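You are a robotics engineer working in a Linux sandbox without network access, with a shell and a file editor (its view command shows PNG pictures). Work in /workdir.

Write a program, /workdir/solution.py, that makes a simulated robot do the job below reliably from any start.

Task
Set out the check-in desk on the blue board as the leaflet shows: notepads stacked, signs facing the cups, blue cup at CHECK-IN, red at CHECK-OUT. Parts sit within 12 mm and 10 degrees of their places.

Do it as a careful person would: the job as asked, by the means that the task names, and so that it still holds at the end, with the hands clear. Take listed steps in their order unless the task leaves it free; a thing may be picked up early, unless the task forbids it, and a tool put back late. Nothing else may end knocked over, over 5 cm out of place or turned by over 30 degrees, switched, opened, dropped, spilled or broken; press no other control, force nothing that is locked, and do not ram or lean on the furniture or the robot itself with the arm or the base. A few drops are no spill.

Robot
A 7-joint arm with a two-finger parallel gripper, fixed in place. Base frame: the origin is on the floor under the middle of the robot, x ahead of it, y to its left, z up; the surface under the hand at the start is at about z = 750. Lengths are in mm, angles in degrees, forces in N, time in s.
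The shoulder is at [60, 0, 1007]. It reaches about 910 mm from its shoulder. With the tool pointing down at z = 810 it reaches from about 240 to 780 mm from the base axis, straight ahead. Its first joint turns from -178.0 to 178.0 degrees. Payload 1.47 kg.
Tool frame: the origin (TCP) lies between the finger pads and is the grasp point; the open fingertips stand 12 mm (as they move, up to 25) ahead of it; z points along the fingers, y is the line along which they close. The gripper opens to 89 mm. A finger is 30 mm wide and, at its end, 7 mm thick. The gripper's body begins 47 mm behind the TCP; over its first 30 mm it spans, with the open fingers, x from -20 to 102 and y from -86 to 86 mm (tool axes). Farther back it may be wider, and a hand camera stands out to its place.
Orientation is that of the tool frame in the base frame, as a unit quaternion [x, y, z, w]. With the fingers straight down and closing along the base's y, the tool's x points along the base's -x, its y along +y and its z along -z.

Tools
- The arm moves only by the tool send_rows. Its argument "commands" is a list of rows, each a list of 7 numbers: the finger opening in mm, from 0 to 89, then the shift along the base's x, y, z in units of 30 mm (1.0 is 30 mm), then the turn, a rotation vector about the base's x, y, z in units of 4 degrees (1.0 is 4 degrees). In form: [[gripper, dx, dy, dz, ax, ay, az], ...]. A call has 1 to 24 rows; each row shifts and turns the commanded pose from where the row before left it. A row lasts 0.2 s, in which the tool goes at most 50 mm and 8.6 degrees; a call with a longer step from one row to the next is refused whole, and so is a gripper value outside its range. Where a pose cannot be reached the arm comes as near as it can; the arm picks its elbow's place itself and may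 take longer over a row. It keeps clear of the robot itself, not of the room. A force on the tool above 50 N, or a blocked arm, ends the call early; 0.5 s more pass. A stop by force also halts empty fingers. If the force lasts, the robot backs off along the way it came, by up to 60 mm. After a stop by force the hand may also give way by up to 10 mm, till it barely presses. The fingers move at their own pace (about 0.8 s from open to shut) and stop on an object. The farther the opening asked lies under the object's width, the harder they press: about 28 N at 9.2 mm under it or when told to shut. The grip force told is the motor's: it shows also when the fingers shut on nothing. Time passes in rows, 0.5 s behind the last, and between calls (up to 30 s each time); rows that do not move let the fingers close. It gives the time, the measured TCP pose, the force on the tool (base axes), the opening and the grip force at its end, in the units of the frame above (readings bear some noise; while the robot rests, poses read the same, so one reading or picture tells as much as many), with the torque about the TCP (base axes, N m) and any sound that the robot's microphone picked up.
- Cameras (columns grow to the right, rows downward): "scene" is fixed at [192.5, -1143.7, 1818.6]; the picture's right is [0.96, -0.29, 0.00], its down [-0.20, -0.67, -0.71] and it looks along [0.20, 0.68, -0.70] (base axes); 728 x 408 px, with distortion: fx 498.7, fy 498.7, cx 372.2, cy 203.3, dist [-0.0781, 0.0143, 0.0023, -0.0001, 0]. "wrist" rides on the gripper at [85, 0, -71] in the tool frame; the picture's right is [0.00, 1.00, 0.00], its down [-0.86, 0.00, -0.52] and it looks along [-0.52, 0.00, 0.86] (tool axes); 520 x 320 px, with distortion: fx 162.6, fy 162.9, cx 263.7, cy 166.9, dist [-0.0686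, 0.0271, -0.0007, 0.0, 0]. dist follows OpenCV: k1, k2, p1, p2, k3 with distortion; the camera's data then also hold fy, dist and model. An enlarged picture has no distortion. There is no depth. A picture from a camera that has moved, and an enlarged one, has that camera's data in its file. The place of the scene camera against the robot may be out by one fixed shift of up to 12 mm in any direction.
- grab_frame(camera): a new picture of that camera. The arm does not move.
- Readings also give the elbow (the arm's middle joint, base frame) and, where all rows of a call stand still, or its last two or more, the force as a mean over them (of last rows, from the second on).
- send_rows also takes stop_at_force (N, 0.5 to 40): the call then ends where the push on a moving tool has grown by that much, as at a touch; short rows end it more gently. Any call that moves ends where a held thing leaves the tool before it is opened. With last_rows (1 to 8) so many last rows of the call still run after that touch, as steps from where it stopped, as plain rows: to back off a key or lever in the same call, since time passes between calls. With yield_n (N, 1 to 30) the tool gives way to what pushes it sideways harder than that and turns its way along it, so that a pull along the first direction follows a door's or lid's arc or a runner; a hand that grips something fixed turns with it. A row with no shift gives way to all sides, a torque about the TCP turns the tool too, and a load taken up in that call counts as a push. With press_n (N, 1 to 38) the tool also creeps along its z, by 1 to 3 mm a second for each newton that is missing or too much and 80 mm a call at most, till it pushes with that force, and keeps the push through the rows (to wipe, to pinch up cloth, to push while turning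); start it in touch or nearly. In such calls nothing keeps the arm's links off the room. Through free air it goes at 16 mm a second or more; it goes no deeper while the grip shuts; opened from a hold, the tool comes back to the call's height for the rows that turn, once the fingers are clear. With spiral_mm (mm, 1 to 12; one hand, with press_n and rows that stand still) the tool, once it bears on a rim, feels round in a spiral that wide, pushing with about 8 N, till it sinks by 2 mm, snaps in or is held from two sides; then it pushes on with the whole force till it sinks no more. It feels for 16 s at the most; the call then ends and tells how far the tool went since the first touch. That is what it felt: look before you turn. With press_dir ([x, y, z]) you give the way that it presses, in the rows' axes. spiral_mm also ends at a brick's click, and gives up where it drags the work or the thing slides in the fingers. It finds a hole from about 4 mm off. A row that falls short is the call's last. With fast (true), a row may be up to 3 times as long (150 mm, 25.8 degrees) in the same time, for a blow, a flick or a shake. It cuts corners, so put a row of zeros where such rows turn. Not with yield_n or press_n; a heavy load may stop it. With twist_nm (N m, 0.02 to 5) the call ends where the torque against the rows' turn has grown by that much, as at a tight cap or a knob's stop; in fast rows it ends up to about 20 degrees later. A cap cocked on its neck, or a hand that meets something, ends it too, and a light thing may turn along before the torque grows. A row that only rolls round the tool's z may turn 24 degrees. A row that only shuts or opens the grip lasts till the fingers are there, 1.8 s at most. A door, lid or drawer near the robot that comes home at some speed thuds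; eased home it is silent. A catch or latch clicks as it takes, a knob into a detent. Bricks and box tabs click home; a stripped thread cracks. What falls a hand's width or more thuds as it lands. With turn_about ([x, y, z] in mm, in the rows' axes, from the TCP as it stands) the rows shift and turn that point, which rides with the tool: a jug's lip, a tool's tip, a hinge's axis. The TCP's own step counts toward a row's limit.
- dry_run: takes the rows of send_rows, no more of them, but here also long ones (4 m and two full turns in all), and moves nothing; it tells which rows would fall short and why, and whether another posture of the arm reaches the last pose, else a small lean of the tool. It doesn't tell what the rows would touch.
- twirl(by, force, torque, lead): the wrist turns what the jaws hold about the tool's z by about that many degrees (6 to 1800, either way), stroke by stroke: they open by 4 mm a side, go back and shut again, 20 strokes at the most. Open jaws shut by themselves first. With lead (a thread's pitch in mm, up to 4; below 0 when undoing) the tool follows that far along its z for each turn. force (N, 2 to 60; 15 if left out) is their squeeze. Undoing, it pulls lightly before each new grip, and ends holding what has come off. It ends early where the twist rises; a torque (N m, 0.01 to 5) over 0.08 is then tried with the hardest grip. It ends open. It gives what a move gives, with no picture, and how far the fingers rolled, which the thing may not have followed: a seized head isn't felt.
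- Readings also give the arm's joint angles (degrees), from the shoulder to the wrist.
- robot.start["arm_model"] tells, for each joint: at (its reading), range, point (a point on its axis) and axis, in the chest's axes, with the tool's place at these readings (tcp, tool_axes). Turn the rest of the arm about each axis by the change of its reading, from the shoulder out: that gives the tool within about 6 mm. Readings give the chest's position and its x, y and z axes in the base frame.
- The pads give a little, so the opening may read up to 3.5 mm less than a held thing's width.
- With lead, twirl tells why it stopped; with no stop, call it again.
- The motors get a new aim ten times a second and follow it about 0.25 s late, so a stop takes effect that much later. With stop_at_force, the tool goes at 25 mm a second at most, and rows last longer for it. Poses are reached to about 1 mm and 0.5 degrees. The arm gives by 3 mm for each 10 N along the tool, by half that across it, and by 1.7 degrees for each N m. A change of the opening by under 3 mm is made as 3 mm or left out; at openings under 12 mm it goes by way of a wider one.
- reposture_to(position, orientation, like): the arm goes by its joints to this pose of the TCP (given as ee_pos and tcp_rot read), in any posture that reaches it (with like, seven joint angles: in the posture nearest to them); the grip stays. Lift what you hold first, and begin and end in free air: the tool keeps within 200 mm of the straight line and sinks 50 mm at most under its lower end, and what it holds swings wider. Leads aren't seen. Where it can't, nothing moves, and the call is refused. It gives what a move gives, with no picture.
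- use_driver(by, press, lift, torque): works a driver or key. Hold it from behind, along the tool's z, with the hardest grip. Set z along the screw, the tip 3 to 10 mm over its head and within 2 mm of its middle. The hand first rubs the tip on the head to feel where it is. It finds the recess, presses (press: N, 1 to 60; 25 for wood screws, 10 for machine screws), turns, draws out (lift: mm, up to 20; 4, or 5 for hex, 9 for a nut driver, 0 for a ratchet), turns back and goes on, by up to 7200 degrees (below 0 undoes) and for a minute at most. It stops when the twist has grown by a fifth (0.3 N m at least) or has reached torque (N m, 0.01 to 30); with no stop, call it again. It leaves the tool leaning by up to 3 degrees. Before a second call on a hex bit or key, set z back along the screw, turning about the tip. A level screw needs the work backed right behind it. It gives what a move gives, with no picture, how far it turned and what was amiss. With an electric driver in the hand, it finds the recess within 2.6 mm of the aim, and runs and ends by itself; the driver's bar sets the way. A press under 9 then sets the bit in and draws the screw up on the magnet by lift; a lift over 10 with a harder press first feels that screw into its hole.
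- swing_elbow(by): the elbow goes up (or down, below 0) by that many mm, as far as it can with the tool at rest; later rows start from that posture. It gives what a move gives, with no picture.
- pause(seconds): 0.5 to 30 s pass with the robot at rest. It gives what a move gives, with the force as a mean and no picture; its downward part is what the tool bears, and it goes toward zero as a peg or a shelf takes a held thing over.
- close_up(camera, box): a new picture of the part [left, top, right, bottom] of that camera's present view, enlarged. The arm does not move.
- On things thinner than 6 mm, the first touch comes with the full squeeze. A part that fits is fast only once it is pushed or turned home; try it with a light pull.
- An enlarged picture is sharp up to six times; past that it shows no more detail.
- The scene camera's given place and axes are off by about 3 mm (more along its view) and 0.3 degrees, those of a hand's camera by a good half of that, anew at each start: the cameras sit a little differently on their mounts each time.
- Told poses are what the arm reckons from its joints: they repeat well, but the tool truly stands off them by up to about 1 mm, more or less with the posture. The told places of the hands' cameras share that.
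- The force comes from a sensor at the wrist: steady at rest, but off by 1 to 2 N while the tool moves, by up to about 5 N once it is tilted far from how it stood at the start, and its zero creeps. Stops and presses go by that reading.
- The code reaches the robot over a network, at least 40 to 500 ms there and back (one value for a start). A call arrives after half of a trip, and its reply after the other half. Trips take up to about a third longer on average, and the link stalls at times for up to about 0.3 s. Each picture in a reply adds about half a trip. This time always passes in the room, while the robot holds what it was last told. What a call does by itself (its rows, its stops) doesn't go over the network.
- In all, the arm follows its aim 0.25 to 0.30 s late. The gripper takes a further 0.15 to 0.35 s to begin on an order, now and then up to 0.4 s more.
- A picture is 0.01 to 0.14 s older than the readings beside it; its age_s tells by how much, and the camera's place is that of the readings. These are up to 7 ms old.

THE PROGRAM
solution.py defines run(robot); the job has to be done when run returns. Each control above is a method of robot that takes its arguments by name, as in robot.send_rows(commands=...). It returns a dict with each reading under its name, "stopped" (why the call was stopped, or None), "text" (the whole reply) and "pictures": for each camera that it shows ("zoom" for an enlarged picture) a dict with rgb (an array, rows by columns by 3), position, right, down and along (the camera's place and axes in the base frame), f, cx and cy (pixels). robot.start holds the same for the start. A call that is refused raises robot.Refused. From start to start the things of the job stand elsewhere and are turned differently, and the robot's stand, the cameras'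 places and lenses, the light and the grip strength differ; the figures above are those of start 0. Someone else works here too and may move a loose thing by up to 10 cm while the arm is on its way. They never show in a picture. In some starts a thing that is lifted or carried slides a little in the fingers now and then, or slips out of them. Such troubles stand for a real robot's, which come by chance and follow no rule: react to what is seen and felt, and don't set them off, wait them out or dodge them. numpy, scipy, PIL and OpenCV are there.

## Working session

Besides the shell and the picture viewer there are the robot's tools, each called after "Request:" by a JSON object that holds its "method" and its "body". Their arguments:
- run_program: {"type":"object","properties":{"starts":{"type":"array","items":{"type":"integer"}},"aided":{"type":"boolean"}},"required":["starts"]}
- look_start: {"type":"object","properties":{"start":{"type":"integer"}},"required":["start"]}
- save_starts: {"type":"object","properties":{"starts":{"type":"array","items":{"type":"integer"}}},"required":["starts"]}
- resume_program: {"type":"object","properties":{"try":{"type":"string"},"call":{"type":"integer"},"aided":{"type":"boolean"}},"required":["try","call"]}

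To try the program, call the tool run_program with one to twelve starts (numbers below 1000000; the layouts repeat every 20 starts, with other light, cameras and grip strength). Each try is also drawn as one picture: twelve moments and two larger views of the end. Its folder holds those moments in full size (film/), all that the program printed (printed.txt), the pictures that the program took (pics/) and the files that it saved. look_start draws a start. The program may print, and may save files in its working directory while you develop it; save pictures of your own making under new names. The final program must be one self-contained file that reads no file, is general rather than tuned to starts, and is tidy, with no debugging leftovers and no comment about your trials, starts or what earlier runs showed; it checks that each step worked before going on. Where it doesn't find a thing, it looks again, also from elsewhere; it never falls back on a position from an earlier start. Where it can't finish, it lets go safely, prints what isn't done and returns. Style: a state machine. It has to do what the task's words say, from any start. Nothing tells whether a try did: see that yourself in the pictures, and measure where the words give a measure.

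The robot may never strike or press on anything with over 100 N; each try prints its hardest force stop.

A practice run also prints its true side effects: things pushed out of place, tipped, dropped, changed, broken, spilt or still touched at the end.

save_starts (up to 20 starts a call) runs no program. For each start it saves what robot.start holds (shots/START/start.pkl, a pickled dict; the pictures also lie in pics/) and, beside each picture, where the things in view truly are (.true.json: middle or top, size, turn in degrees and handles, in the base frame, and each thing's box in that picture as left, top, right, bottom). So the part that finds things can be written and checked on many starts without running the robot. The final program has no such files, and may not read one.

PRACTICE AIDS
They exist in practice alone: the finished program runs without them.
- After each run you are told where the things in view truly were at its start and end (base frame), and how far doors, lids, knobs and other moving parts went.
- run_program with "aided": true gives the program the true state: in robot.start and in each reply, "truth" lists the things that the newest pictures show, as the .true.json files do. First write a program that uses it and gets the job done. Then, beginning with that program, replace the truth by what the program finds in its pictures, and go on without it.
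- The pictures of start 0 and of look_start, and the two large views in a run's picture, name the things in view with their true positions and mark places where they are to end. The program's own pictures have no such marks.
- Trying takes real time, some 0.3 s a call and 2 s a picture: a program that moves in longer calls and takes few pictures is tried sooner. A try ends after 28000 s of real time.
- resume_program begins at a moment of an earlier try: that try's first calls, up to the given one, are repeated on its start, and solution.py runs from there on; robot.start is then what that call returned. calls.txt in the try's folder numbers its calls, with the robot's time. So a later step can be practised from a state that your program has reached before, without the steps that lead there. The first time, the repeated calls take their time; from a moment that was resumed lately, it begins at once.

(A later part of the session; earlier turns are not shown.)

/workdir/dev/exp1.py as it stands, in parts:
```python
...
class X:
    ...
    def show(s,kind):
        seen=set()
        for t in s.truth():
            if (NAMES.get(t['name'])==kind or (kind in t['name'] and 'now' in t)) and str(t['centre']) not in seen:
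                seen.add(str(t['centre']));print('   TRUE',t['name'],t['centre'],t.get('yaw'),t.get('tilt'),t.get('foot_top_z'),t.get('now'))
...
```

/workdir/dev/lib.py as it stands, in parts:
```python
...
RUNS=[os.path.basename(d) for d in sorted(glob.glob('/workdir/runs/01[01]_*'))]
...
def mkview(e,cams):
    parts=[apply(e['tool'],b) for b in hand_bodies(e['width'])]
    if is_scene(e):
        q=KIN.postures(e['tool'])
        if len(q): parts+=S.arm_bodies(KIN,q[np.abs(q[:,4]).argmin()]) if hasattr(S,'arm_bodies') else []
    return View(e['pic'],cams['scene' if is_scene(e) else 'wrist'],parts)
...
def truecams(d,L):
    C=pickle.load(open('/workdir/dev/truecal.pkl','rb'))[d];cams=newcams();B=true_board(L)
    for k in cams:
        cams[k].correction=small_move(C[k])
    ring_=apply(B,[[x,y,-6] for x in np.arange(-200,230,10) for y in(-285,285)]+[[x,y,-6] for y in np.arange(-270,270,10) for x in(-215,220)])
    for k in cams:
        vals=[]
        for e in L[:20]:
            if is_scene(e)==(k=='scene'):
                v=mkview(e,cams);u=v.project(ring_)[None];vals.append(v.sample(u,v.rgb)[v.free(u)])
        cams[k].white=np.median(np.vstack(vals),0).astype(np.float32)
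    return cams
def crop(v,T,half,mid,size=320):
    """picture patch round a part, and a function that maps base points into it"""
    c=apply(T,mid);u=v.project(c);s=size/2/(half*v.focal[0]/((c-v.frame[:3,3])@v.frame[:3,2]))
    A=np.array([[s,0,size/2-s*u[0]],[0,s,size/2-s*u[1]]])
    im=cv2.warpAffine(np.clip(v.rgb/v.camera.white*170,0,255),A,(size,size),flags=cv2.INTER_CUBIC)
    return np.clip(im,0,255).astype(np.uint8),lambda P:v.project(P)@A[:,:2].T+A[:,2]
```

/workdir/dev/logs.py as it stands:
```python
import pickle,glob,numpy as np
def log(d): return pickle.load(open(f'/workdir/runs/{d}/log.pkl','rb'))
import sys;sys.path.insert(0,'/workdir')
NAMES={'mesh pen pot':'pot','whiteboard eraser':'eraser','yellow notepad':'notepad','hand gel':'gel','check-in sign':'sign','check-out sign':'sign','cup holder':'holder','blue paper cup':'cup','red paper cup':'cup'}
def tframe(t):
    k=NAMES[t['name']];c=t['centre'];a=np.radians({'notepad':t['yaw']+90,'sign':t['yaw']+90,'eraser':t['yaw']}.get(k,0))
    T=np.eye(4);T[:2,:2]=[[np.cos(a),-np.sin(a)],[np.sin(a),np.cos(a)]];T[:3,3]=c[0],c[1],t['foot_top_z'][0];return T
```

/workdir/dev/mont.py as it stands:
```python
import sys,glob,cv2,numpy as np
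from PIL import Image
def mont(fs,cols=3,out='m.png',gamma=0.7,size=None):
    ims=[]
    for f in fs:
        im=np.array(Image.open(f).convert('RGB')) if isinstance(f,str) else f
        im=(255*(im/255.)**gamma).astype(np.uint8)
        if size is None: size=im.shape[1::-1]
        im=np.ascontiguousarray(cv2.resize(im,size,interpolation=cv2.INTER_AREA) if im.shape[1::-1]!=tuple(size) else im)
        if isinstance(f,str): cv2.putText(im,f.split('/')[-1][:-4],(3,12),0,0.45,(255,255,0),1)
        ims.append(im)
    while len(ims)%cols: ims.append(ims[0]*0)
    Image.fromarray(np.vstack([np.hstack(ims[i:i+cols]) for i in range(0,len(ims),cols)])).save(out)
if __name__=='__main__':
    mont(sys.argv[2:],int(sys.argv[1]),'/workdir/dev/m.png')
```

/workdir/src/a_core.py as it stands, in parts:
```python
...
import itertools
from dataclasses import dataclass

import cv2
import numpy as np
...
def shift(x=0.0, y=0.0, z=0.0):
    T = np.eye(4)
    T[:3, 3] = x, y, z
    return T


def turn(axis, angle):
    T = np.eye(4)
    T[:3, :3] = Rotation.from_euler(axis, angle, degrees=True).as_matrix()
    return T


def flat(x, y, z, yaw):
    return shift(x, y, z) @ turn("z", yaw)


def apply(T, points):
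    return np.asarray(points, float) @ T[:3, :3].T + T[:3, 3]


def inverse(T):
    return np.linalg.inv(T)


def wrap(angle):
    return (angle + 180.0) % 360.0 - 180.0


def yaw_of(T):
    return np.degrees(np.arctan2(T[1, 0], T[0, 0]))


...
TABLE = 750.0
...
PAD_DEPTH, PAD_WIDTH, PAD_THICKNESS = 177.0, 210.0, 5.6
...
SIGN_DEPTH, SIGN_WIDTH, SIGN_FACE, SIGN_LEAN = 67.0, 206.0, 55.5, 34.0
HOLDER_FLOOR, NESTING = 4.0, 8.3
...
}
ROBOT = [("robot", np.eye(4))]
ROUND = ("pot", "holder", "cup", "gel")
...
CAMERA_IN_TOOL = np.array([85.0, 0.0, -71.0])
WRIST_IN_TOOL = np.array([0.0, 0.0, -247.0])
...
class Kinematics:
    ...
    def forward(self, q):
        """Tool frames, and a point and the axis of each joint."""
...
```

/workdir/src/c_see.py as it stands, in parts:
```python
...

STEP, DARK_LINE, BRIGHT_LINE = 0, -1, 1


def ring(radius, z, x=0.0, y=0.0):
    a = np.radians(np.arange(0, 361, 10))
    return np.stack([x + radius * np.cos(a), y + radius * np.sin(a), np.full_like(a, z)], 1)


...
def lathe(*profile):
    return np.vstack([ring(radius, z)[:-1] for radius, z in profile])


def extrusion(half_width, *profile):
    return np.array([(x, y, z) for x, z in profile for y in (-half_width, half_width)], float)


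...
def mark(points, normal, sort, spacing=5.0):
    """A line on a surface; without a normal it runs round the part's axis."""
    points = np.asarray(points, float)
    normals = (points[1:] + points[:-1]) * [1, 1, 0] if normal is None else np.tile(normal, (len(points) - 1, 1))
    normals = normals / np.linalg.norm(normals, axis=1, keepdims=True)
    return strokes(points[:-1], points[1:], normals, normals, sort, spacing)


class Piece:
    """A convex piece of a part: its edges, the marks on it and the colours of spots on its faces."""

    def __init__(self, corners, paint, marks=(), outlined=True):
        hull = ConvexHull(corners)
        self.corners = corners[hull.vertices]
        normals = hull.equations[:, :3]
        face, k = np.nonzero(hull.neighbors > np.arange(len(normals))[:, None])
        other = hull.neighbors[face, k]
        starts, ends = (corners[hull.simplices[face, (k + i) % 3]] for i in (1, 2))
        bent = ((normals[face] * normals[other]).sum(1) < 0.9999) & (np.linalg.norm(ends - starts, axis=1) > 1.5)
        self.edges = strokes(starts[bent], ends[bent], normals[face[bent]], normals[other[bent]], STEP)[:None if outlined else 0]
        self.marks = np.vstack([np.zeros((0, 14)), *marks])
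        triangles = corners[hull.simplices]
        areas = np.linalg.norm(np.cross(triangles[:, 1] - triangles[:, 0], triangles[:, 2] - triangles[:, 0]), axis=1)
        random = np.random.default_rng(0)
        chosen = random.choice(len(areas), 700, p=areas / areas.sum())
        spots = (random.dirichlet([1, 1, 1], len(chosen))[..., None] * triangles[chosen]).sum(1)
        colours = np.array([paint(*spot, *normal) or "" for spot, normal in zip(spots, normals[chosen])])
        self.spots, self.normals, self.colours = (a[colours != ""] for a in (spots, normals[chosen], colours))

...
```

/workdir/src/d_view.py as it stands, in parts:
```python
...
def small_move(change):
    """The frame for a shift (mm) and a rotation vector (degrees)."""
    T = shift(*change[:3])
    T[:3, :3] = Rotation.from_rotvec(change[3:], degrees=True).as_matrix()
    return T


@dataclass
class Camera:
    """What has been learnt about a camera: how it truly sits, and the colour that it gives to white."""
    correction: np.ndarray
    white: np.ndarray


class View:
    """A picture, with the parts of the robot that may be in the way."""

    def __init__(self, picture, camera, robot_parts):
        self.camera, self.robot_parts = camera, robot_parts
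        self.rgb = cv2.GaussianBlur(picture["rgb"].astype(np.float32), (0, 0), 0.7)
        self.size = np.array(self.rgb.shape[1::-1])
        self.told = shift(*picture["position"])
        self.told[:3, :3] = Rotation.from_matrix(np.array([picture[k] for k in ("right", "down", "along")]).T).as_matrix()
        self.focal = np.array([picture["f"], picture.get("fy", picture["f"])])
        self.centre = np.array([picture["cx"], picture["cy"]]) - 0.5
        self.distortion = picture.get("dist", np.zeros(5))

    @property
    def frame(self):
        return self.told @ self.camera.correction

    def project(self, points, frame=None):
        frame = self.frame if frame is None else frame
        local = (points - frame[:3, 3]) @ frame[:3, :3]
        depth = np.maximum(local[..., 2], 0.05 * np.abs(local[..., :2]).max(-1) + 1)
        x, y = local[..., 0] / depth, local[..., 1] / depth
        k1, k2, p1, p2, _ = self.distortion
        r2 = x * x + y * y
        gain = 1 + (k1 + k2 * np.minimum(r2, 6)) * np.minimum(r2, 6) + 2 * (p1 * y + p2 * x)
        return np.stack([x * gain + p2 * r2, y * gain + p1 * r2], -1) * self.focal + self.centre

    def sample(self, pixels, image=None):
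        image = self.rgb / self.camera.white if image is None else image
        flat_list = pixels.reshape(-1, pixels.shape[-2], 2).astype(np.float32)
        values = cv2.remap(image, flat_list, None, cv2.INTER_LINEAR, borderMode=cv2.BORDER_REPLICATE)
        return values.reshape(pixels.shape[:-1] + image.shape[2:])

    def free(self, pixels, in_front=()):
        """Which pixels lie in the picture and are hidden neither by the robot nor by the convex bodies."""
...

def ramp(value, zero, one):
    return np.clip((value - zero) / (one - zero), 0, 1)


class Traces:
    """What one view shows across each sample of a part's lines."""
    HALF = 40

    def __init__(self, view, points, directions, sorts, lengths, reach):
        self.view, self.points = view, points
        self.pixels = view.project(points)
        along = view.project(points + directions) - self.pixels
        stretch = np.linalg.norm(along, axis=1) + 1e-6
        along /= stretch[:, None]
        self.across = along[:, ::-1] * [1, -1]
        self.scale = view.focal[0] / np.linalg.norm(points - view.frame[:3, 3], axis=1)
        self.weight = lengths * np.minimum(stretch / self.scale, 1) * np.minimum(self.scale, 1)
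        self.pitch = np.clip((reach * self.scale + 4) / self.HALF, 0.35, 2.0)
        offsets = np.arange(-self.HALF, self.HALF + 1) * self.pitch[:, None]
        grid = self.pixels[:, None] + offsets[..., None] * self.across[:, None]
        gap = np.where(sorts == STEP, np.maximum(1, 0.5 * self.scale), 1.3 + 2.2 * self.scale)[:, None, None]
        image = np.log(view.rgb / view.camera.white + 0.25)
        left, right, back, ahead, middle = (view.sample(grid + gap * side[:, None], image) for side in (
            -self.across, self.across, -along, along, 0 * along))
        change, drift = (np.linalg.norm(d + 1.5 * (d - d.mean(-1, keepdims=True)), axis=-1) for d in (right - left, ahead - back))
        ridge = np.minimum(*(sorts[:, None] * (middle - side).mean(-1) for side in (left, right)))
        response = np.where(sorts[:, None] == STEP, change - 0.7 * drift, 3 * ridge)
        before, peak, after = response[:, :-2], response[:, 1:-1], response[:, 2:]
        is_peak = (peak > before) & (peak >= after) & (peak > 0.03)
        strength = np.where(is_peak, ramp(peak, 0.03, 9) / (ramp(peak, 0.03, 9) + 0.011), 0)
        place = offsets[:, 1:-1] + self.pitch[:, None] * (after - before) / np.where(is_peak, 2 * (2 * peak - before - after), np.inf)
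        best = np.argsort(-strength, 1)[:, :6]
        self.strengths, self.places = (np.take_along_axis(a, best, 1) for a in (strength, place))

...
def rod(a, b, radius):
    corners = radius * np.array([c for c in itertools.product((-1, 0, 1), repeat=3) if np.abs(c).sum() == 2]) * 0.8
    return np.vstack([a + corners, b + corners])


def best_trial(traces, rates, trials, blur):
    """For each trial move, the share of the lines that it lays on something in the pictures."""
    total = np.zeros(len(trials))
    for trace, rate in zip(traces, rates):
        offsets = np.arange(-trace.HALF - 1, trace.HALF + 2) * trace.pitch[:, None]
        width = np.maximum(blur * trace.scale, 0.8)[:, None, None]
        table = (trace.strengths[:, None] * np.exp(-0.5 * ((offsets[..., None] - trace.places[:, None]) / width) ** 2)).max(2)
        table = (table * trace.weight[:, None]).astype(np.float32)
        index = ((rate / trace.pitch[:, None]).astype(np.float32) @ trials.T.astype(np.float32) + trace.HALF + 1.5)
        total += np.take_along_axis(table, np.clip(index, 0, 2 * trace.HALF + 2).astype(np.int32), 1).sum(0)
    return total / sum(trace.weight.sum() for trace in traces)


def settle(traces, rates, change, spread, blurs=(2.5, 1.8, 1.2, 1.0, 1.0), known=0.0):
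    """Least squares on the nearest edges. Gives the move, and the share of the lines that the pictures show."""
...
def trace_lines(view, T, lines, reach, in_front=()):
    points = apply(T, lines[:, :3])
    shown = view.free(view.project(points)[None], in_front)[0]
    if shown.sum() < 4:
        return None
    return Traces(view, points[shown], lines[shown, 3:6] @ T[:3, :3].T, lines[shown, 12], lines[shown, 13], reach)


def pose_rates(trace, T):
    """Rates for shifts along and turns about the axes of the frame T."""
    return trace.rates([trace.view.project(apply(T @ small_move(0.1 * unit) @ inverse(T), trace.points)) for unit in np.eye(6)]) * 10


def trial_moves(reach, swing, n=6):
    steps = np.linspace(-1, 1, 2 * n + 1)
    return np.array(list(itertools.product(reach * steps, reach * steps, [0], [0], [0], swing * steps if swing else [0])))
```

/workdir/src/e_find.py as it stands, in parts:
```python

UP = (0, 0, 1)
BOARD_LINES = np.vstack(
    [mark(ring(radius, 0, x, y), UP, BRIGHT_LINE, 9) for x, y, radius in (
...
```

View /workdir/dev/m.png

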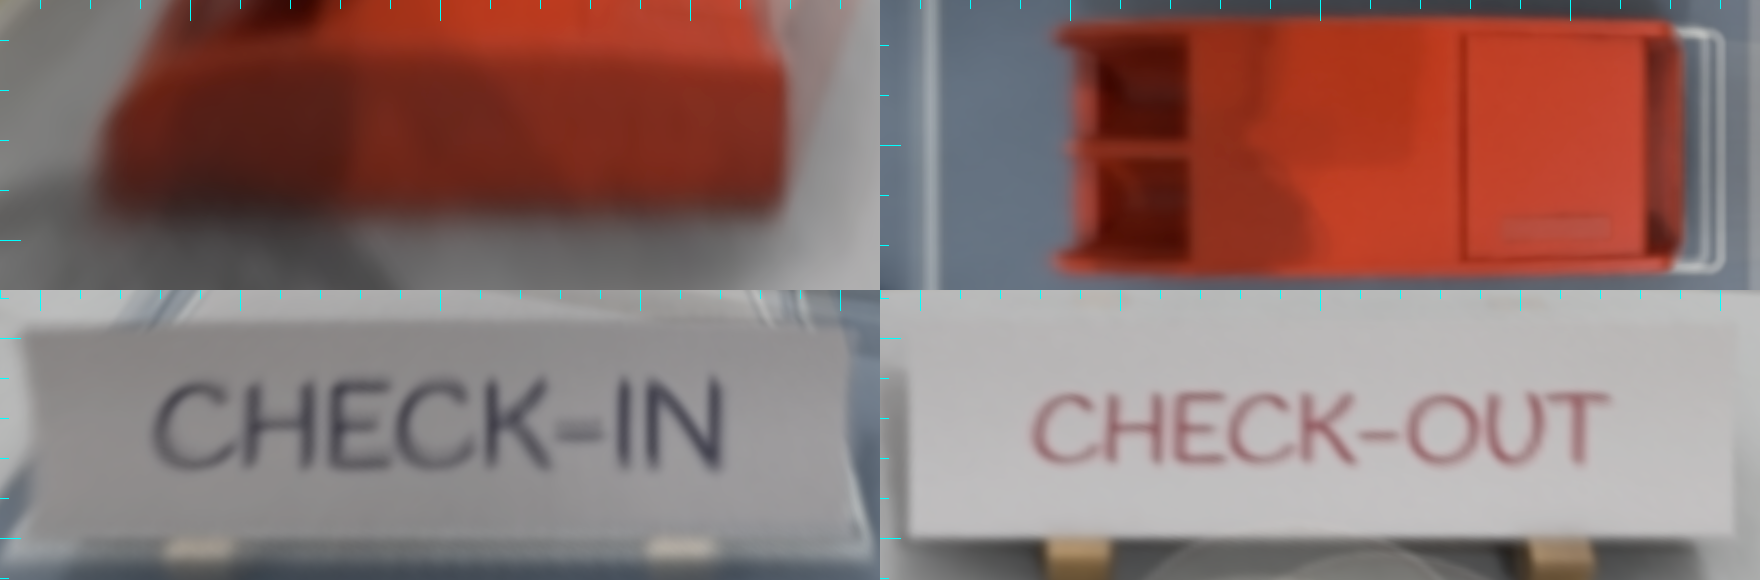

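```bash
cd /workdir && python3 - <<'E'
s=open('src/c_see.py').read()
s=s.replace('''        normals = hull.equations[:, :3]
''','''        self.planes = np.unique(hull.equations.round(4), axis=0)
        normals = hull.equations[:, :3]
''')
s=s.replace("STEP, DARK_LINE, BRIGHT_LINE = 0, -1, 1","STEP, DARK_LINE, BRIGHT_LINE = 0, -1, 1\nUP = (0, 0, 1)")
s=s.replace("def __init__(self, corners, paint, marks=(), outlined=True):","def __init__(self, corners, paint, marks=(), outline=1.0):")
s=s.replace(""", normals[other[bent]], STEP)[:None if outlined else 0]""",""", normals[other[bent]], STEP)
        self.edges[:, 13] *= outline""")
s=s.replace("(np.linalg.norm(ends - starts, axis=1) > 1.5)","(np.linalg.norm(ends - starts, axis=1) > 0.9)")
s+='''
    def hides(self, eye, points):
        """Which points lie behind this piece as seen from the eye."""
        height = points @ self.planes[:, :3].T + self.planes[:, 3] + 0.2
        rate = (eye - points) @ self.planes[:, :3].T + 1e-9
        crossing = -height / rate
        return np.where(rate < 0, crossing, 0).max(1, initial=0.01) < np.where(rate > 0, crossing, 1).min(1)


GLYPHS = {
    "C": [[(.92, .9), (.55, 1), (.15, .82), (0, .45), (.15, .12), (.55, 0), (1, .15)]],
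    "H": [[(0, 0), (0, 1)], [(1, 0), (1, 1)], [(.1, .52), (.9, .52)]],
    "E": [[(1, 1), (0, 1), (0, 0), (1, 0)], [(.1, .52), (.8, .52)]],
    "K": [[(0, 0), (0, 1)], [(.9, 1), (.2, .52), (1, 0)]],
    "-": [[(0, .42), (1, .42)]],
    "I": [[(0, 0), (0, 1)]],
    "N": [[(0, 0), (0, 1), (1, 0), (1, 1)]],
    "O": [[(.5, 1), (.15, .85), (0, .5), (.15, .15), (.5, 0), (.85, .15), (1, .5), (.85, .85), (.5, 1)]],
    "U": [[(0, 1), (0, .3), (.2, .03), (.5, 0), (.85, .2), (1, .6), (1, 1)]],
    "T": [[(0, 1), (1, 1)], [(.5, 0), (.5, .9)]],
}


def sign_look(text, spans, low, high):
    """A folded card; the letters stand between `low` and `high` on its face, each over its span."""
    face = shift(-SIGN_DEPTH / 2) @ turn("y", SIGN_LEAN)
    front = -face[:3, 0]
    letters = [mark(apply(face, [(0, -left - u * (right - left), low + v * (high - low)) for u, v in stroke]), front, DARK_LINE, 4)
               for letter, (left, right) in zip(text, spans) for stroke in GLYPHS[letter]]

    def paint(x, y, z, nx, ny, nz):
        beyond = max(abs(z / face[2, 2] - (low + high) / 2) - (high - low) / 2, abs(y) - 70)
        return "white" if nz < 0 or beyond > 9 else "ink" if beyond < -2 else None

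    def plate(length):
        return extrusion(SIGN_WIDTH / 2, (0, 0), (0, length), (0.7, length), (0.7, 0))

    return [Piece(apply(face, plate(SIGN_FACE)), paint, letters, outline=0.4),
            Piece(apply(shift(SIGN_DEPTH / 2) @ turn("y", -90), plate(SIGN_DEPTH)), lambda *spot: None, outline=0.4)]


def cup_look(colour, *rims):
    top = rims[-1]
    return [Piece(lathe((23.5, 0), (32.3, 77), (34, 77.5), (34, top - 0.8), (33, top)),
                  lambda x, y, z, nx, ny, nz: "white" if nz > 0.9 else colour if 0 < z < 72 else None,
                  [mark(ring(32.7, top - 0.5), UP, BRIGHT_LINE), mark(ring(32.2, 76.5), None, STEP)])]


def eraser_paint(x, y, z, nx, ny, nz):
    return "dark" if (nz > 0.9 and -50 < x < -30 and 4 < abs(y) < 20) or nz < -0.9 else "red" if z > 7 and x > -22 else None


def gel_paint(x, y, z, nx, ny, nz):
    return "white" if 19 < z < 45 else "green" if 0 < z < 11 or 53 < z < 81 else None


def notepad_paint(x, y, z, nx, ny, nz):
    return None if nz < 0.9 else "yellow" if y < 86 else "red" if y > 93 else None


LOOKS = {
    "pot": [Piece(lathe((39, 0), (45.5, 97), (45.5, 100)), lambda *spot: None, [mark(ring(43, 98.5), UP, DARK_LINE)], 0.5),
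            Piece(lathe((38, 0), (38, 2)), lambda *spot: "black", outline=0.5)],
    "eraser": [Piece(extrusion(26, (-68, 3), (-69, 21), (-55, 33), (-25, 38), (28, 38), (69, 33), (69, 3)), eraser_paint,
                     [mark([(-26, -22, 38), (-26, 22, 38)], UP, STEP), mark([(-28, 0, 37), (-55, 0, 31)], UP, BRIGHT_LINE)])],
    "notepad": [Piece(extrusion(PAD_WIDTH / 2, *itertools.product((-PAD_DEPTH / 2, PAD_DEPTH / 2), (0, PAD_THICKNESS))), notepad_paint,
                      [mark([(-PAD_DEPTH / 2, 90, PAD_THICKNESS), (PAD_DEPTH / 2, 90, PAD_THICKNESS)], UP, STEP)])],
    "CHECK-IN sign": sign_look("CHECK-IN", [(-70.5, -52), (-47.5, -32.5), (-26, -13), (-10.5, 8), (13, 27.5), (30, 40),
                                            (45.7, 45.7), (53.7, 69.3)], 17.8, 38.7),
    "CHECK-OUT sign": sign_look("CHECK-OUT", [(-71.2, -56.7), (-52.2, -41), (-35.5, -24), (-22.5, -7), (-3, 8.5), (10.2, 19.2),
                                              (22.7, 38.7), (43, 55), (57.5, 72)], 19, 35.5),
    "holder": [Piece(lathe((27.5, 0), (30, 31)), lambda *spot: "grey", [mark(ring(28.3, 31), UP, STEP)])],
    "nested cups": cup_look("blue", 80 + NESTING),
    "blue cup": cup_look("blue", 80),
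    "red cup": cup_look("red", 80),
    "gel": [Piece(lathe((19, 0), (20.5, 3), (20.5, 73), (18.5, 78), (13, 82)), gel_paint,
                  [mark(ring(20.7, z), None, STEP) for z in (15, 49)]),
            Piece(lathe((12.3, 82), (12.3, 104)), lambda *spot: "white", [mark(ring(12, 104), UP, STEP)])],
}
'''
s=s.replace('''def cup_look(colour, *rims):
    top = rims[-1]
''','''def cup_look(colour, top):
''')
open('src/c_see.py','w').write(s)

s=open('src/d_view.py').read()
s=s.replace('''def ramp(value, zero, one):
    return np.clip((value - zero) / (one - zero), 0, 1)

''','')
s=s.replace('''@dataclass
class Camera:''','''def ramp(value, zero, one):
    return np.clip((value - zero) / (one - zero), 0, 1)


COLOURS = ("red", "yellow", "green", "blue", "board", "black", "dark", "grey", "white", "ink")


def colour_maps(rgb):
    """How far each pixel has each of the COLOURS; the desk's top has the value 1 in the picture."""
    r, g, b = np.moveaxis(rgb, -1, 0)
    most, value = rgb.max(-1) + 0.08, rgb.mean(-1)
    neutral = ramp((rgb.max(-1) - rgb.min(-1)) / most, 0.26, 0.16)
    blue = ramp((b - np.maximum(r, g)) / most, 0.22, 0.34)
    paper = cv2.morphologyEx(g, cv2.MORPH_CLOSE, np.ones((7, 7), np.uint8))
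    ink = ramp(1 - g / (paper + 1e-3), 0.05, 0.16) * ramp(paper, 0.5, 0.65) * ramp(g - b, 0.1, 0.05)
    ink = ramp(cv2.GaussianBlur(ink, (0, 0), 3), 0.03, 0.2)
    return np.dstack([
        ramp((r - np.maximum(g, b)) / most, 0.26, 0.42),
        ramp((np.minimum(r, g) - b) / most, 0.38, 0.55),
        ramp((g - np.maximum(r, b)) / most, 0.07, 0.18),
        blue,
        ramp((b - r) / most, 0.12, 0.22) * ramp((b - g) / most, 0.02, 0.08) * (1 - blue),
        ramp(most, 0.5, 0.36),
        ramp(value, 0.5, 0.33),
        neutral * ramp(value, 0.75, 0.55),
        neutral * ramp(value, 0.35, 0.55) * (1 - 0.5 * ink),
        ink])


@dataclass
class Camera:''')
s=s.replace('''    def project(self''','''    @cached_property
    def colours(self):
        return (255 * colour_maps(self.rgb / self.camera.white)).astype(np.uint8)

    @cached_property
    def contrast(self):
        return np.log(self.rgb / self.camera.white + 0.25)

    @cached_property
    def unhidden(self):
        mask = np.pad(np.ones(self.size[::-1] - 6, np.uint8), 3)
        for corners in self.robot_parts:
            if ((corners - self.told[:3, 3]) @ self.told[:3, 2] > 0).any():
                cv2.fillConvexPoly(mask, cv2.convexHull(np.clip(self.project(corners), -9000, 9000).astype(np.int32)), 0)
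        return mask > 0

    def project(self''')
a=s.index("    def sample(self");b=s.index("class Traces")
s=s[:a]+'''    def index(self, points):
        """The rows and columns at which the points show."""
        pixels = np.clip(self.project(points) + 0.5, 0, self.size - 1).astype(int)
        return pixels[..., 1], pixels[..., 0]

    def shows(self, points, pieces=()):
        """Which points lie in the picture, hidden neither by the robot nor by the pieces, given with their frames."""
        shown = self.unhidden[self.index(points)]
        for piece, T in pieces:
            back = inverse(T)
            shown[shown] = ~piece.hides(apply(back, self.frame[:3, 3]), apply(back, points[shown]))
        return shown


'''+s[b:]
s=s.replace('''        image = np.log(view.rgb / view.camera.white + 0.25)
        left, right, back, ahead, middle = (view.sample(grid + gap * side[:, None], image) for side in (
            -self.across, self.across, -along, along, 0 * along))
''','''        left, right, back, ahead, middle = (
            cv2.remap(view.contrast, (grid + gap * side[:, None]).astype(np.float32), None, cv2.INTER_LINEAR, borderMode=cv2.BORDER_REPLICATE)
            for side in (-self.across, self.across, -along, along, 0 * along))
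''')
s=s.replace("np.where(is_peak, ramp(peak, 0.03, 9) / (ramp(peak, 0.03, 9) + 0.011), 0)","is_peak * (1 - 0.1 / (np.maximum(peak, 0.03) + 0.07))")
s=s.replace("shown = view.free(view.project(points)[None], in_front)[0]","shown = view.shows(points, in_front)")
s=s.replace('''def best_trial(''','''def arm_bodies(model, q):
    tool, points, _ = (a[0] for a in model.forward(np.array([q])))
    chain = [model.shoulder - [0, 0, 267], model.shoulder, points[3], points[4], apply(tool, WRIST_IN_TOOL), apply(tool, (0, 0, -95))]
    return ([rod(a, b, 62) for a, b in zip(chain, chain[1:])]
            + [rod(apply(tool, (20, 0, -130)), apply(tool, CAMERA_IN_TOOL), 28), rod(*MAST, 32)])


def best_trial(''')
open('src/d_view.py','w').write(s)
s=open('src/a_core.py').read()
s=s.replace("from dataclasses import dataclass\n","from dataclasses import dataclass\nfrom functools import cached_property\n")
s=s.replace('ROBOT = [','MAST = np.array([(-105, 178, 740), (-105, 178, 1600)])\nROBOT = [')
open('src/a_core.py','w').write(s)
s=open('src/e_find.py').read()
s=s.replace("UP = (0, 0, 1)\n","")
s+='''

@dataclass
class Sighting:
    frame: np.ndarray
    edges: float      # the share of the part's lines that the pictures show in that pose
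    colours: float    # the same for its colours
    coverage: float   # how much of the part is in sight, summed over the views

    @property
    def score(self):
        return self.edges * self.colours


def middle_of(look):
    corners = np.vstack([piece.corners for piece in look])
    return (corners.min(0) + corners.max(0)) / 2


def trace_part(view, look, T, reach, others):
    """The traces of a part's lines in a view, and the share of those lines that is in sight."""
    eye = apply(inverse(T), view.frame[:3, 3])
    lines = [piece.lines(eye) for piece in look]
    length = sum(rows[:, 13].sum() for rows in lines)
    if look is not LOOKS["pot"]:
        for piece in look:
            lines = [rows if piece is own else rows[~piece.hides(eye, rows[:, :3])] for own, rows in zip(look, lines)]
    trace = trace_lines(view, T, np.vstack(lines), reach, others)
    return trace, trace.length / length if trace else 0.0


def colour_share(views, look, T, others):
    """How well the spots on a part have their colours."""
    sums, counts = {}, {}
    for view, piece in itertools.product(views, look):
        sight = apply(inverse(T), view.frame[:3, 3]) - piece.spots
        facing = (sight * piece.normals).sum(1) / np.linalg.norm(sight, axis=1)
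        spots = apply(T, piece.spots)
        weight = np.clip(facing - 0.15, 0, None) * view.shows(spots, others + [(own, T) for own in look if own is not piece and look is not LOOKS["pot"]])
        found = view.colours[view.index(spots)] / 255
        for colour in set(piece.colours):
            some = piece.colours == colour
            sums[colour] = sums.get(colour, 0) + weight[some] @ found[some, COLOURS.index(colour)]
            counts[colour] = counts.get(colour, 0) + weight[some].sum()
    shares = {colour: (sums[colour] + 1.5) / (counts[colour] + 2) for colour in sums}
    weights = [np.sqrt(counts[colour]) + 1e-3 for colour in shares]
    return float(np.exp(np.average(np.log(list(shares.values())), weights=weights)))


def fit(views, look, T, reach, swing, others=(), play=(0.3, 0.1)):
    """The pose near T in which a part's lines lie best on the pictures. `play` lets its height and tilt change."""
    others = [(piece, frame) for piece, frame in others if np.linalg.norm((frame - T)[:3, 3]) < 250]
    size = max(np.linalg.norm(piece.corners - middle_of(look), axis=1).max() for piece in look)
    spread = np.array([30, 30, play[0], play[1], play[1], 20 if swing else 0.01])
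    for wide in (True, False) if reach > 3 else (False,):
        pivot = shift(*apply(T, middle_of(look)))
        traced = [trace_part(view, look, T, reach + size * np.radians(swing) * 0.7 if wide else 4, others) for view in views]
        traces = [trace for trace, _ in traced if trace]
        if not traces:
            return Sighting(T, 0.0, 0.0, 0.0)
        views, rates = [trace.view for trace in traces], [pose_rates(trace, pivot) for trace in traces]
        change = np.zeros(6)
        if wide:
            trials = trial_moves(reach, swing)
            change = trials[best_trial(traces, rates, trials, reach / 6).argmax()]
        change, share = settle(traces, rates, change, spread, (2.5, 1.8, 1.2) if wide else (1.5, 1.2, 1.0, 1.0))
        T = pivot @ small_move(change) @ inverse(pivot) @ T
    return Sighting(T, share, colour_share(views, look, T, others), sum(share for _, share in traced))


class ColourVolume:
    """For a grid of points over the desk, the colours that the views show there on average."""
    CELL, LAYER, LAYERS = 5.0, 12.0, 10

    def __init__(self, views, low, high):
        self.low = np.array([*low, TABLE + 4.0])
        axes = [np.arange(a, b, self.CELL) for a, b in zip(low, high)] + [self.low[2] + self.LAYER * np.arange(self.LAYERS)]
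        points = np.stack(np.meshgrid(*axes, indexing="ij"), -1).astype(np.float32)
        total, count = np.zeros(points.shape[:3] + (len(COLOURS),), np.uint16), np.zeros(points.shape[:3], np.float32)
        for view in views:
            index = view.index(points)
            shown = view.unhidden[index]
            total[shown] += view.colours[index[0][shown], index[1][shown]]
            count += shown
        self.maps = np.ascontiguousarray((total / (255 * (count[..., None] + 0.2))).transpose(3, 2, 0, 1), np.float32)
        self.padded = np.pad(self.maps, ((0, 0), (0, 0), (32, 32), (32, 32)))

    def mean(self, colour, points):
        """For each place on the grid, the mean of a colour over the points laid round it."""
        _, _, rows, columns = self.maps.shape
        cells = (points[:, :2] / self.CELL).round().astype(int) + 32
        layers = np.clip(((points[:, 2] - self.low[2]) / self.LAYER).round(), 0, self.LAYERS - 1).astype(int)
        maps = self.padded[COLOURS.index(colour)]
        return sum(maps[k, i:i + rows, j:j + columns] for (i, j), k in zip(cells, layers)) / len(points)

    def places(self, look, poses, count):
        """The frames, of the given poses shifted over the desk, in which the colours suit the part best."""
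        spots, normals, colours = (np.concatenate([getattr(piece, key) for piece in look]) for key in ("spots", "normals", "colours"))
        corners = np.vstack([piece.corners for piece in look])
        scores = []
        for T in poses:
            shown = (normals @ T[:3, :3].T)[:, 2] > -0.3
            groups = {colour: apply(T, spots[shown & (colours == colour)]) for colour in set(colours[shown])}
            main = min(groups, key=lambda colour: (colour in ("white", "dark"), -len(groups[colour])))
            weights = np.sqrt([len(points) for points in groups.values()])
            score = np.exp(np.average([np.log(self.mean(colour, points[:30]) + 0.05) for colour, points in groups.items()], 0, weights))
            headings = ring(1, 0)[:-1:2]
            outline = apply(T, corners)
            around = outline[(outline @ headings.T).argmax(0)] * [1, 1, 0] + 14 * headings + [0, 0, groups[main][:, 2].mean()]
            scores.append(score - 0.6 * self.mean(main, around))
        best, pose = np.max(scores, 0), np.argmax(scores, 0)
        cells = np.argwhere((best == cv2.dilate(best, np.ones((7, 7), np.uint8))) & (best > 0.12))
        cells = sorted(map(tuple, cells), key=lambda cell: -best[cell])[:count]
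        return [(shift(*(self.low[:2] + self.CELL * np.array(cell))) @ poses[pose[cell]], best[cell]) for cell in cells]
'''
open('src/e_find.py','w').write(s)
s=open('src/d_view.py').read()
s=s.replace("self.view, self.points = view, points","self.view, self.points, self.length = view, points, lengths.sum()")
open('src/d_view.py','w').write(s)
s=open('dev/lib.py').read()
s=s.replace("u=v.project(ring_)[None];vals.append(v.sample(u,v.rgb)[v.free(u)])","vals.append(v.rgb[v.index(ring_)][v.shows(ring_)])")
s+='''
LOOKOF={'mesh pen pot':'pot','whiteboard eraser':'eraser','yellow notepad':'notepad','hand gel':'gel','check-in sign':'CHECK-IN sign','check-out sign':'CHECK-OUT sign','cup holder':'holder','blue paper cup':'blue cup','red paper cup':'red cup'}
def things(entries):
    D={}
    for e in entries:
        for t in e['truth']:
            if t['name'] in LOOKOF and not any(k[0]==t['name'] and np.linalg.norm(np.subtract(k[1],t['centre']))<4 for k in D): D[(t['name'],tuple(t['centre']))]=t
    out=[(LOOKOF[t['name']],tframe(t),t) for t in D.values()]
    b=[o for o in out if o[0]=='blue cup'];r=[o for o in out if o[0]=='red cup']
    if b and r and np.linalg.norm((b[0][1]-r[0][1])[:3,3])<12: out=[o for o in out if 'cup' not in o[0]]+[('nested cups',b[0][1],b[0][2])]
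    return out
def err(T,G,k):
    d=(T-G)[:3,3];return np.r_[d,0 if k in('pot','holder','gel') or 'cup' in k else wrap(yaw_of(T)-yaw_of(G))]
def pieces(th,skip): return [(p,o[1]) for o in th if o is not skip and o[0]!='pot' for p in LOOKS[o[0]]]
def draw(v,k,T,half=None,size=320,others=()):
    look=LOOKS[k];m=middle_of(look);half=half or 1.25*max(np.linalg.norm(p.corners-m,axis=1).max() for p in look)
    im,f=crop(v,T,half,m,size);tr,_=trace_part(v,look,T,4,list(others))
    if tr:
        fits=(tr.strengths*np.exp(-.5*(tr.places/np.maximum(tr.scale,.8)[:,None])**2)).max(1)
        for u,s in zip(f(tr.points),fits): cv2.circle(im,tuple(u.round().astype(int).tolist()),1,(255,0,255) if s<.25 else (0,255,0),-1)
    return im
'''
open('dev/lib.py','w').write(s)
E
cd dev; cat > t1.py <<'E'
from lib import *
import collections
E=collections.defaultdict(list);t0=time.time()
for d in RUNS[int(sys.argv[1])::2]:
    L=log(d);cams=truecams(d,L)
    V=[mkview(e,cams) for e in L[:20] if 'tile' in e['tag'] or e['tag']=='survey1:wide' or e['tag']=='survey1:scene']
    th=things(L[:20]);vol=ColourVolume(V,(190,-800),(900,650))
    for k in sorted(set(o[0] for o in th)):
        z=[o[1][2,3] for o in th if o[0]==k][0];rnd=k in('pot','holder','gel','nested cups')
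        P=vol.places(LOOKS[k],[flat(0,0,z,a) for a in ([0] if rnd else range(0,360,10))],4);line=[]
        for T,sc in P:
            o=min([o for o in th if o[0]==k],key=lambda o:np.linalg.norm((o[1]-T)[:3,3]))
            s=fit(V,LOOKS[k],T,12,0 if rnd else 8);e=err(s.frame,o[1],k)
            if np.abs(e).max()<8: E[k].append(np.r_[e,sc,s.edges,s.colours,s.coverage,np.linalg.norm(err(T,o[1],k)[:2])])
            else: E[k+' false'].append(np.r_[e,sc,s.edges,s.colours,s.coverage,s.score])
for k in sorted(E):
    a=np.array(E[k])
    if 'false' in k: print('   ',k,len(a),'worst',a[a[:,-1].argmax()].round(2),'maxcoarse',a[:,4].max().round(2))
    else: print(k,len(a),'mean',a[:,:4].mean(0).round(1),'max',np.abs(a[:,:4]).max(0).round(1),'min',a[:,4:8].min(0).round(2),'coarse err',a[:,8].max().round())
print(time.time()-t0)
E
python3 t1.py 0
```

```text
CHECK-IN sign 3 mean [ 0.2  0.5 -0.4 -0. ] max [0.3 0.9 0.6 0.2] min [0.77 0.56 0.9  4.66] coarse err 7.0
    CHECK-IN sign false 21 worst [ 39.19 693.05  -0.02 177.01   0.8    0.37   0.92   6.91   0.34] maxcoarse 0.85
CHECK-OUT sign 2 mean [ 0.7 -2.5 -0.1 -1.5] max [1.  3.6 0.3 2.5] min [0.81 0.32 0.91 5.09] coarse err 13.0
    CHECK-OUT sign false 22 worst [ -33.35 -698.22   -0.01 -163.18    0.85    0.4     0.91    4.67    0.37] maxcoarse 0.86
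eraser 6 mean [-1.3 -0.   0.1  0.3] max [1.9 0.6 0.8 1.5] min [0.88 0.48 0.95 5.58] coarse err 10.0
    eraser false 18 worst [ 10.49  53.31   0.23 -87.4    0.44   0.19   0.49   6.42   0.09] maxcoarse 0.55
gel 6 mean [-0.1  0.3 -0.1  0. ] max [0.6 0.5 0.3 0. ] min [0.61 0.47 0.8  7.01] coarse err 10.0
    gel false 18 worst [-39.34  -9.88  -0.11   0.     0.42   0.11   0.37   7.08   0.04] maxcoarse 0.5
holder 12 mean [-0.1  0.   0.2  0. ] max [0.5 0.8 0.4 0. ] min [0.77 0.55 0.93 7.78] coarse err 5.0
    holder false 12 worst [-187.1  -300.01    0.21    0.      0.71    0.3     1.      8.      0.3 ] maxcoarse 0.74
nested cups 6 mean [0.1 0.4 0.3 0. ] max [0.6 1.8 0.6 0. ] min [0.46 0.41 0.76 6.76] coarse err 8.0
    nested cups false 18 worst [-16.33 -68.43   0.05   0.     0.17   0.1    0.27   7.84   0.03] maxcoarse 0.18
notepad 12 mean [-1.   0.1 -0.5 -0.2] max [2.1 0.8 1.2 0.7] min [0.89 0.64 0.92 2.75] coarse err 9.0
    notepad false 12 worst [  18.31  -25.     -0.   -153.18    0.66    0.14    0.58    3.09    0.08] maxcoarse 0.68
pot 6 mean [ 0.1  0.2 -0.   0. ] max [0.8 0.6 0.2 0. ] min [0.95 0.57 0.99 5.71] coarse err 5.0
    pot false 18 worst [351.91 850.03  -0.01   0.     0.61   0.15   0.7    2.85   0.11] maxcoarse 0.65
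25.50496244430542
```

```bash
cd /workdir && python3 - <<'E'
s=open('src/e_find.py').read()
a=s.index("        best, pose = np.max(scores, 0)")
s=s[:a]+'''        scores, poses, found = np.array(scores), np.array(poses), []
        while len(found) < count and scores.max() > 0.15:
            k, i, j = np.unravel_index(scores.argmax(), scores.shape)
            found.append((shift(*(self.low[:2] + self.CELL * np.array([i, j]))) @ poses[k], scores.max()))
            alike = np.abs((poses - poses[k]) * [20, 20, 20, 1]).max((1, 2)) < 9
            scores[alike, max(i - 4, 0):i + 5, max(j - 4, 0):j + 5] = 0
        return found
'''
open('src/e_find.py','w').write(s)
s=open('src/d_view.py').read()
a=s.index("    paper = cv2");b=s.index("    return np.dstack")
s=s[:a]+'''    paper = cv2.morphologyEx(rgb, cv2.MORPH_CLOSE, np.ones((7, 7), np.uint8))
    depth = 1 - rgb / (paper + 1e-3)
    written = ramp(depth[..., 1], 0.05, 0.16) * ramp(paper[..., 1], 0.5, 0.65) * ramp(g - b, 0.1, 0.05)
    ink = ramp(cv2.GaussianBlur(written, (0, 0), 3), 0.03, 0.2)
    depth = cv2.GaussianBlur(depth * written[..., None], (0, 0), 3)
    redness = ramp(depth[..., 0] / (depth[..., 1] + 1e-4), 0.88, 0.72)
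'''+s[b:]
s=s.replace("        ink])","        ink * redness,\n        ink * (1 - redness)])").replace('"white", "ink")','"white", "red ink", "dark ink")')
s=s.replace("neutral * ramp(value, 0.75, 0.55),","neutral * ramp(value, 0.75, 0.55) * ramp(value, 0.08, 0.24),")
open('src/d_view.py','w').write(s)
s=open('src/c_see.py').read()
s=s.replace("def sign_look(text, spans","def sign_look(text, ink, spans").replace('else "ink" if','else ink if').replace('sign_look("CHECK-IN", [','sign_look("CHECK-IN", "dark ink", [').replace('sign_look("CHECK-OUT", [','sign_look("CHECK-OUT", "red ink", [')
open('src/c_see.py','w').write(s)
E
cd dev; python3 t1.py 1 & python3 - <<'E'
from lib import *
d='011_start5';L=log(d);cams=truecams(d,L);ims=[]
for tag,k in [('survey0:tile','eraser'),('hover eraser:zoom','eraser'),('survey3:tile','eraser'),('survey0:tile','notepad'),('hover lower notepad:wide','notepad'),('survey3:tile','CHECK-IN sign'),('survey1:tile','CHECK-OUT sign'),('hover CHECK-IN sign:zoom','CHECK-IN sign'),('placed CHECK-OUT sign:zoom','CHECK-OUT sign'),('hover pen pot:zoom','pot'),('survey1:tile','nested cups'),('hover blue cup:zoom','nested cups'),('hover hand gel:zoom','gel'),('placed CHECK-IN holder:zoom','holder'),('placed red cup:zoom','red cup')]:
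    best=None
    for e in L:
        if e['tag']==tag:
            v=mkview(e,cams)
            for o in things([e]):
                if o[0]==k:
                    m=np.linalg.norm(v.project(np.array(o[2]['centre']))-v.size/2)
                    if best is None or m<best[0]: best=(m,v,o[1])
    if best: ims.append(draw(best[1],k,best[2],size=360))
mont(ims,5,gamma=.8)
E
wait
```

```text
CHECK-IN sign 4 mean [ 0.   0.3 -0.4  0. ] max [0.3 0.9 0.6 0.1] min [0.78 0.53 0.91 2.67] coarse err 9.0
    CHECK-IN sign false 20 worst [21.15 -6.31 -0.21 -0.02  0.81  0.31  0.83  5.53  0.26] maxcoarse 0.86
CHECK-OUT sign 6 mean [-0.4  0.2  0.  -0. ] max [0.7 0.7 0.4 0.4] min [0.8  0.51 0.93 5.9 ] coarse err 13.0
    CHECK-OUT sign false 18 worst [17.04 -1.16 -0.31 -0.29  0.89  0.33  0.92  7.28  0.3 ] maxcoarse 0.89
eraser 6 mean [-1.2  0.3  0.1  0.1] max [1.5 0.9 0.7 0.6] min [0.91 0.48 0.95 4.8 ] coarse err 9.0
    eraser false 18 worst [-40.05   5.05   0.39   0.1    0.75   0.37   0.76   5.62   0.28] maxcoarse 0.82
gel 6 mean [ 0.   0.3 -0.1  0. ] max [0.5 0.6 0.3 0. ] min [0.56 0.4  0.79 5.83] coarse err 9.0
    gel false 18 worst [-4.28 11.93 -0.03  0.    0.48  0.14  0.53  7.03  0.07] maxcoarse 0.51
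holder 12 mean [-0.1  0.2  0.2  0. ] max [0.8 0.8 0.5 0. ] min [0.69 0.53 0.71 7.54] coarse err 12.0
    holder false 12 worst [-9.96 18.4   0.01  0.    0.59  0.28  0.77  9.02  0.21] maxcoarse 0.63
nested cups 14 mean [-0.5  0.9  0.3  0. ] max [5.9 6.4 0.7 0. ] min [0.28 0.18 0.73 7.19] coarse err 26.0
    nested cups false 10 worst [ -5.71 -10.42   0.04   0.     0.35   0.11   0.71   9.     0.08] maxcoarse 0.38
notepad 13 mean [-0.9 -0.2 -0.4 -0.1] max [1.9 0.9 1.1 0.5] min [0.8  0.6  0.94 2.43] coarse err 18.0
    notepad false 11 worst [-12.45   1.17  -0.11   0.02   0.82   0.53   0.9    4.57   0.48] maxcoarse 0.83
pot 7 mean [-0.7  1.  -0.   0. ] max [3.2 6.  0.4 0. ] min [0.59 0.22 0.89 4.34] coarse err 20.0
    pot false 17 worst [ 0.9   9.87 -0.08  0.    0.55  0.18  0.83  5.65  0.15] maxcoarse 0.67
26.938329219818115
```

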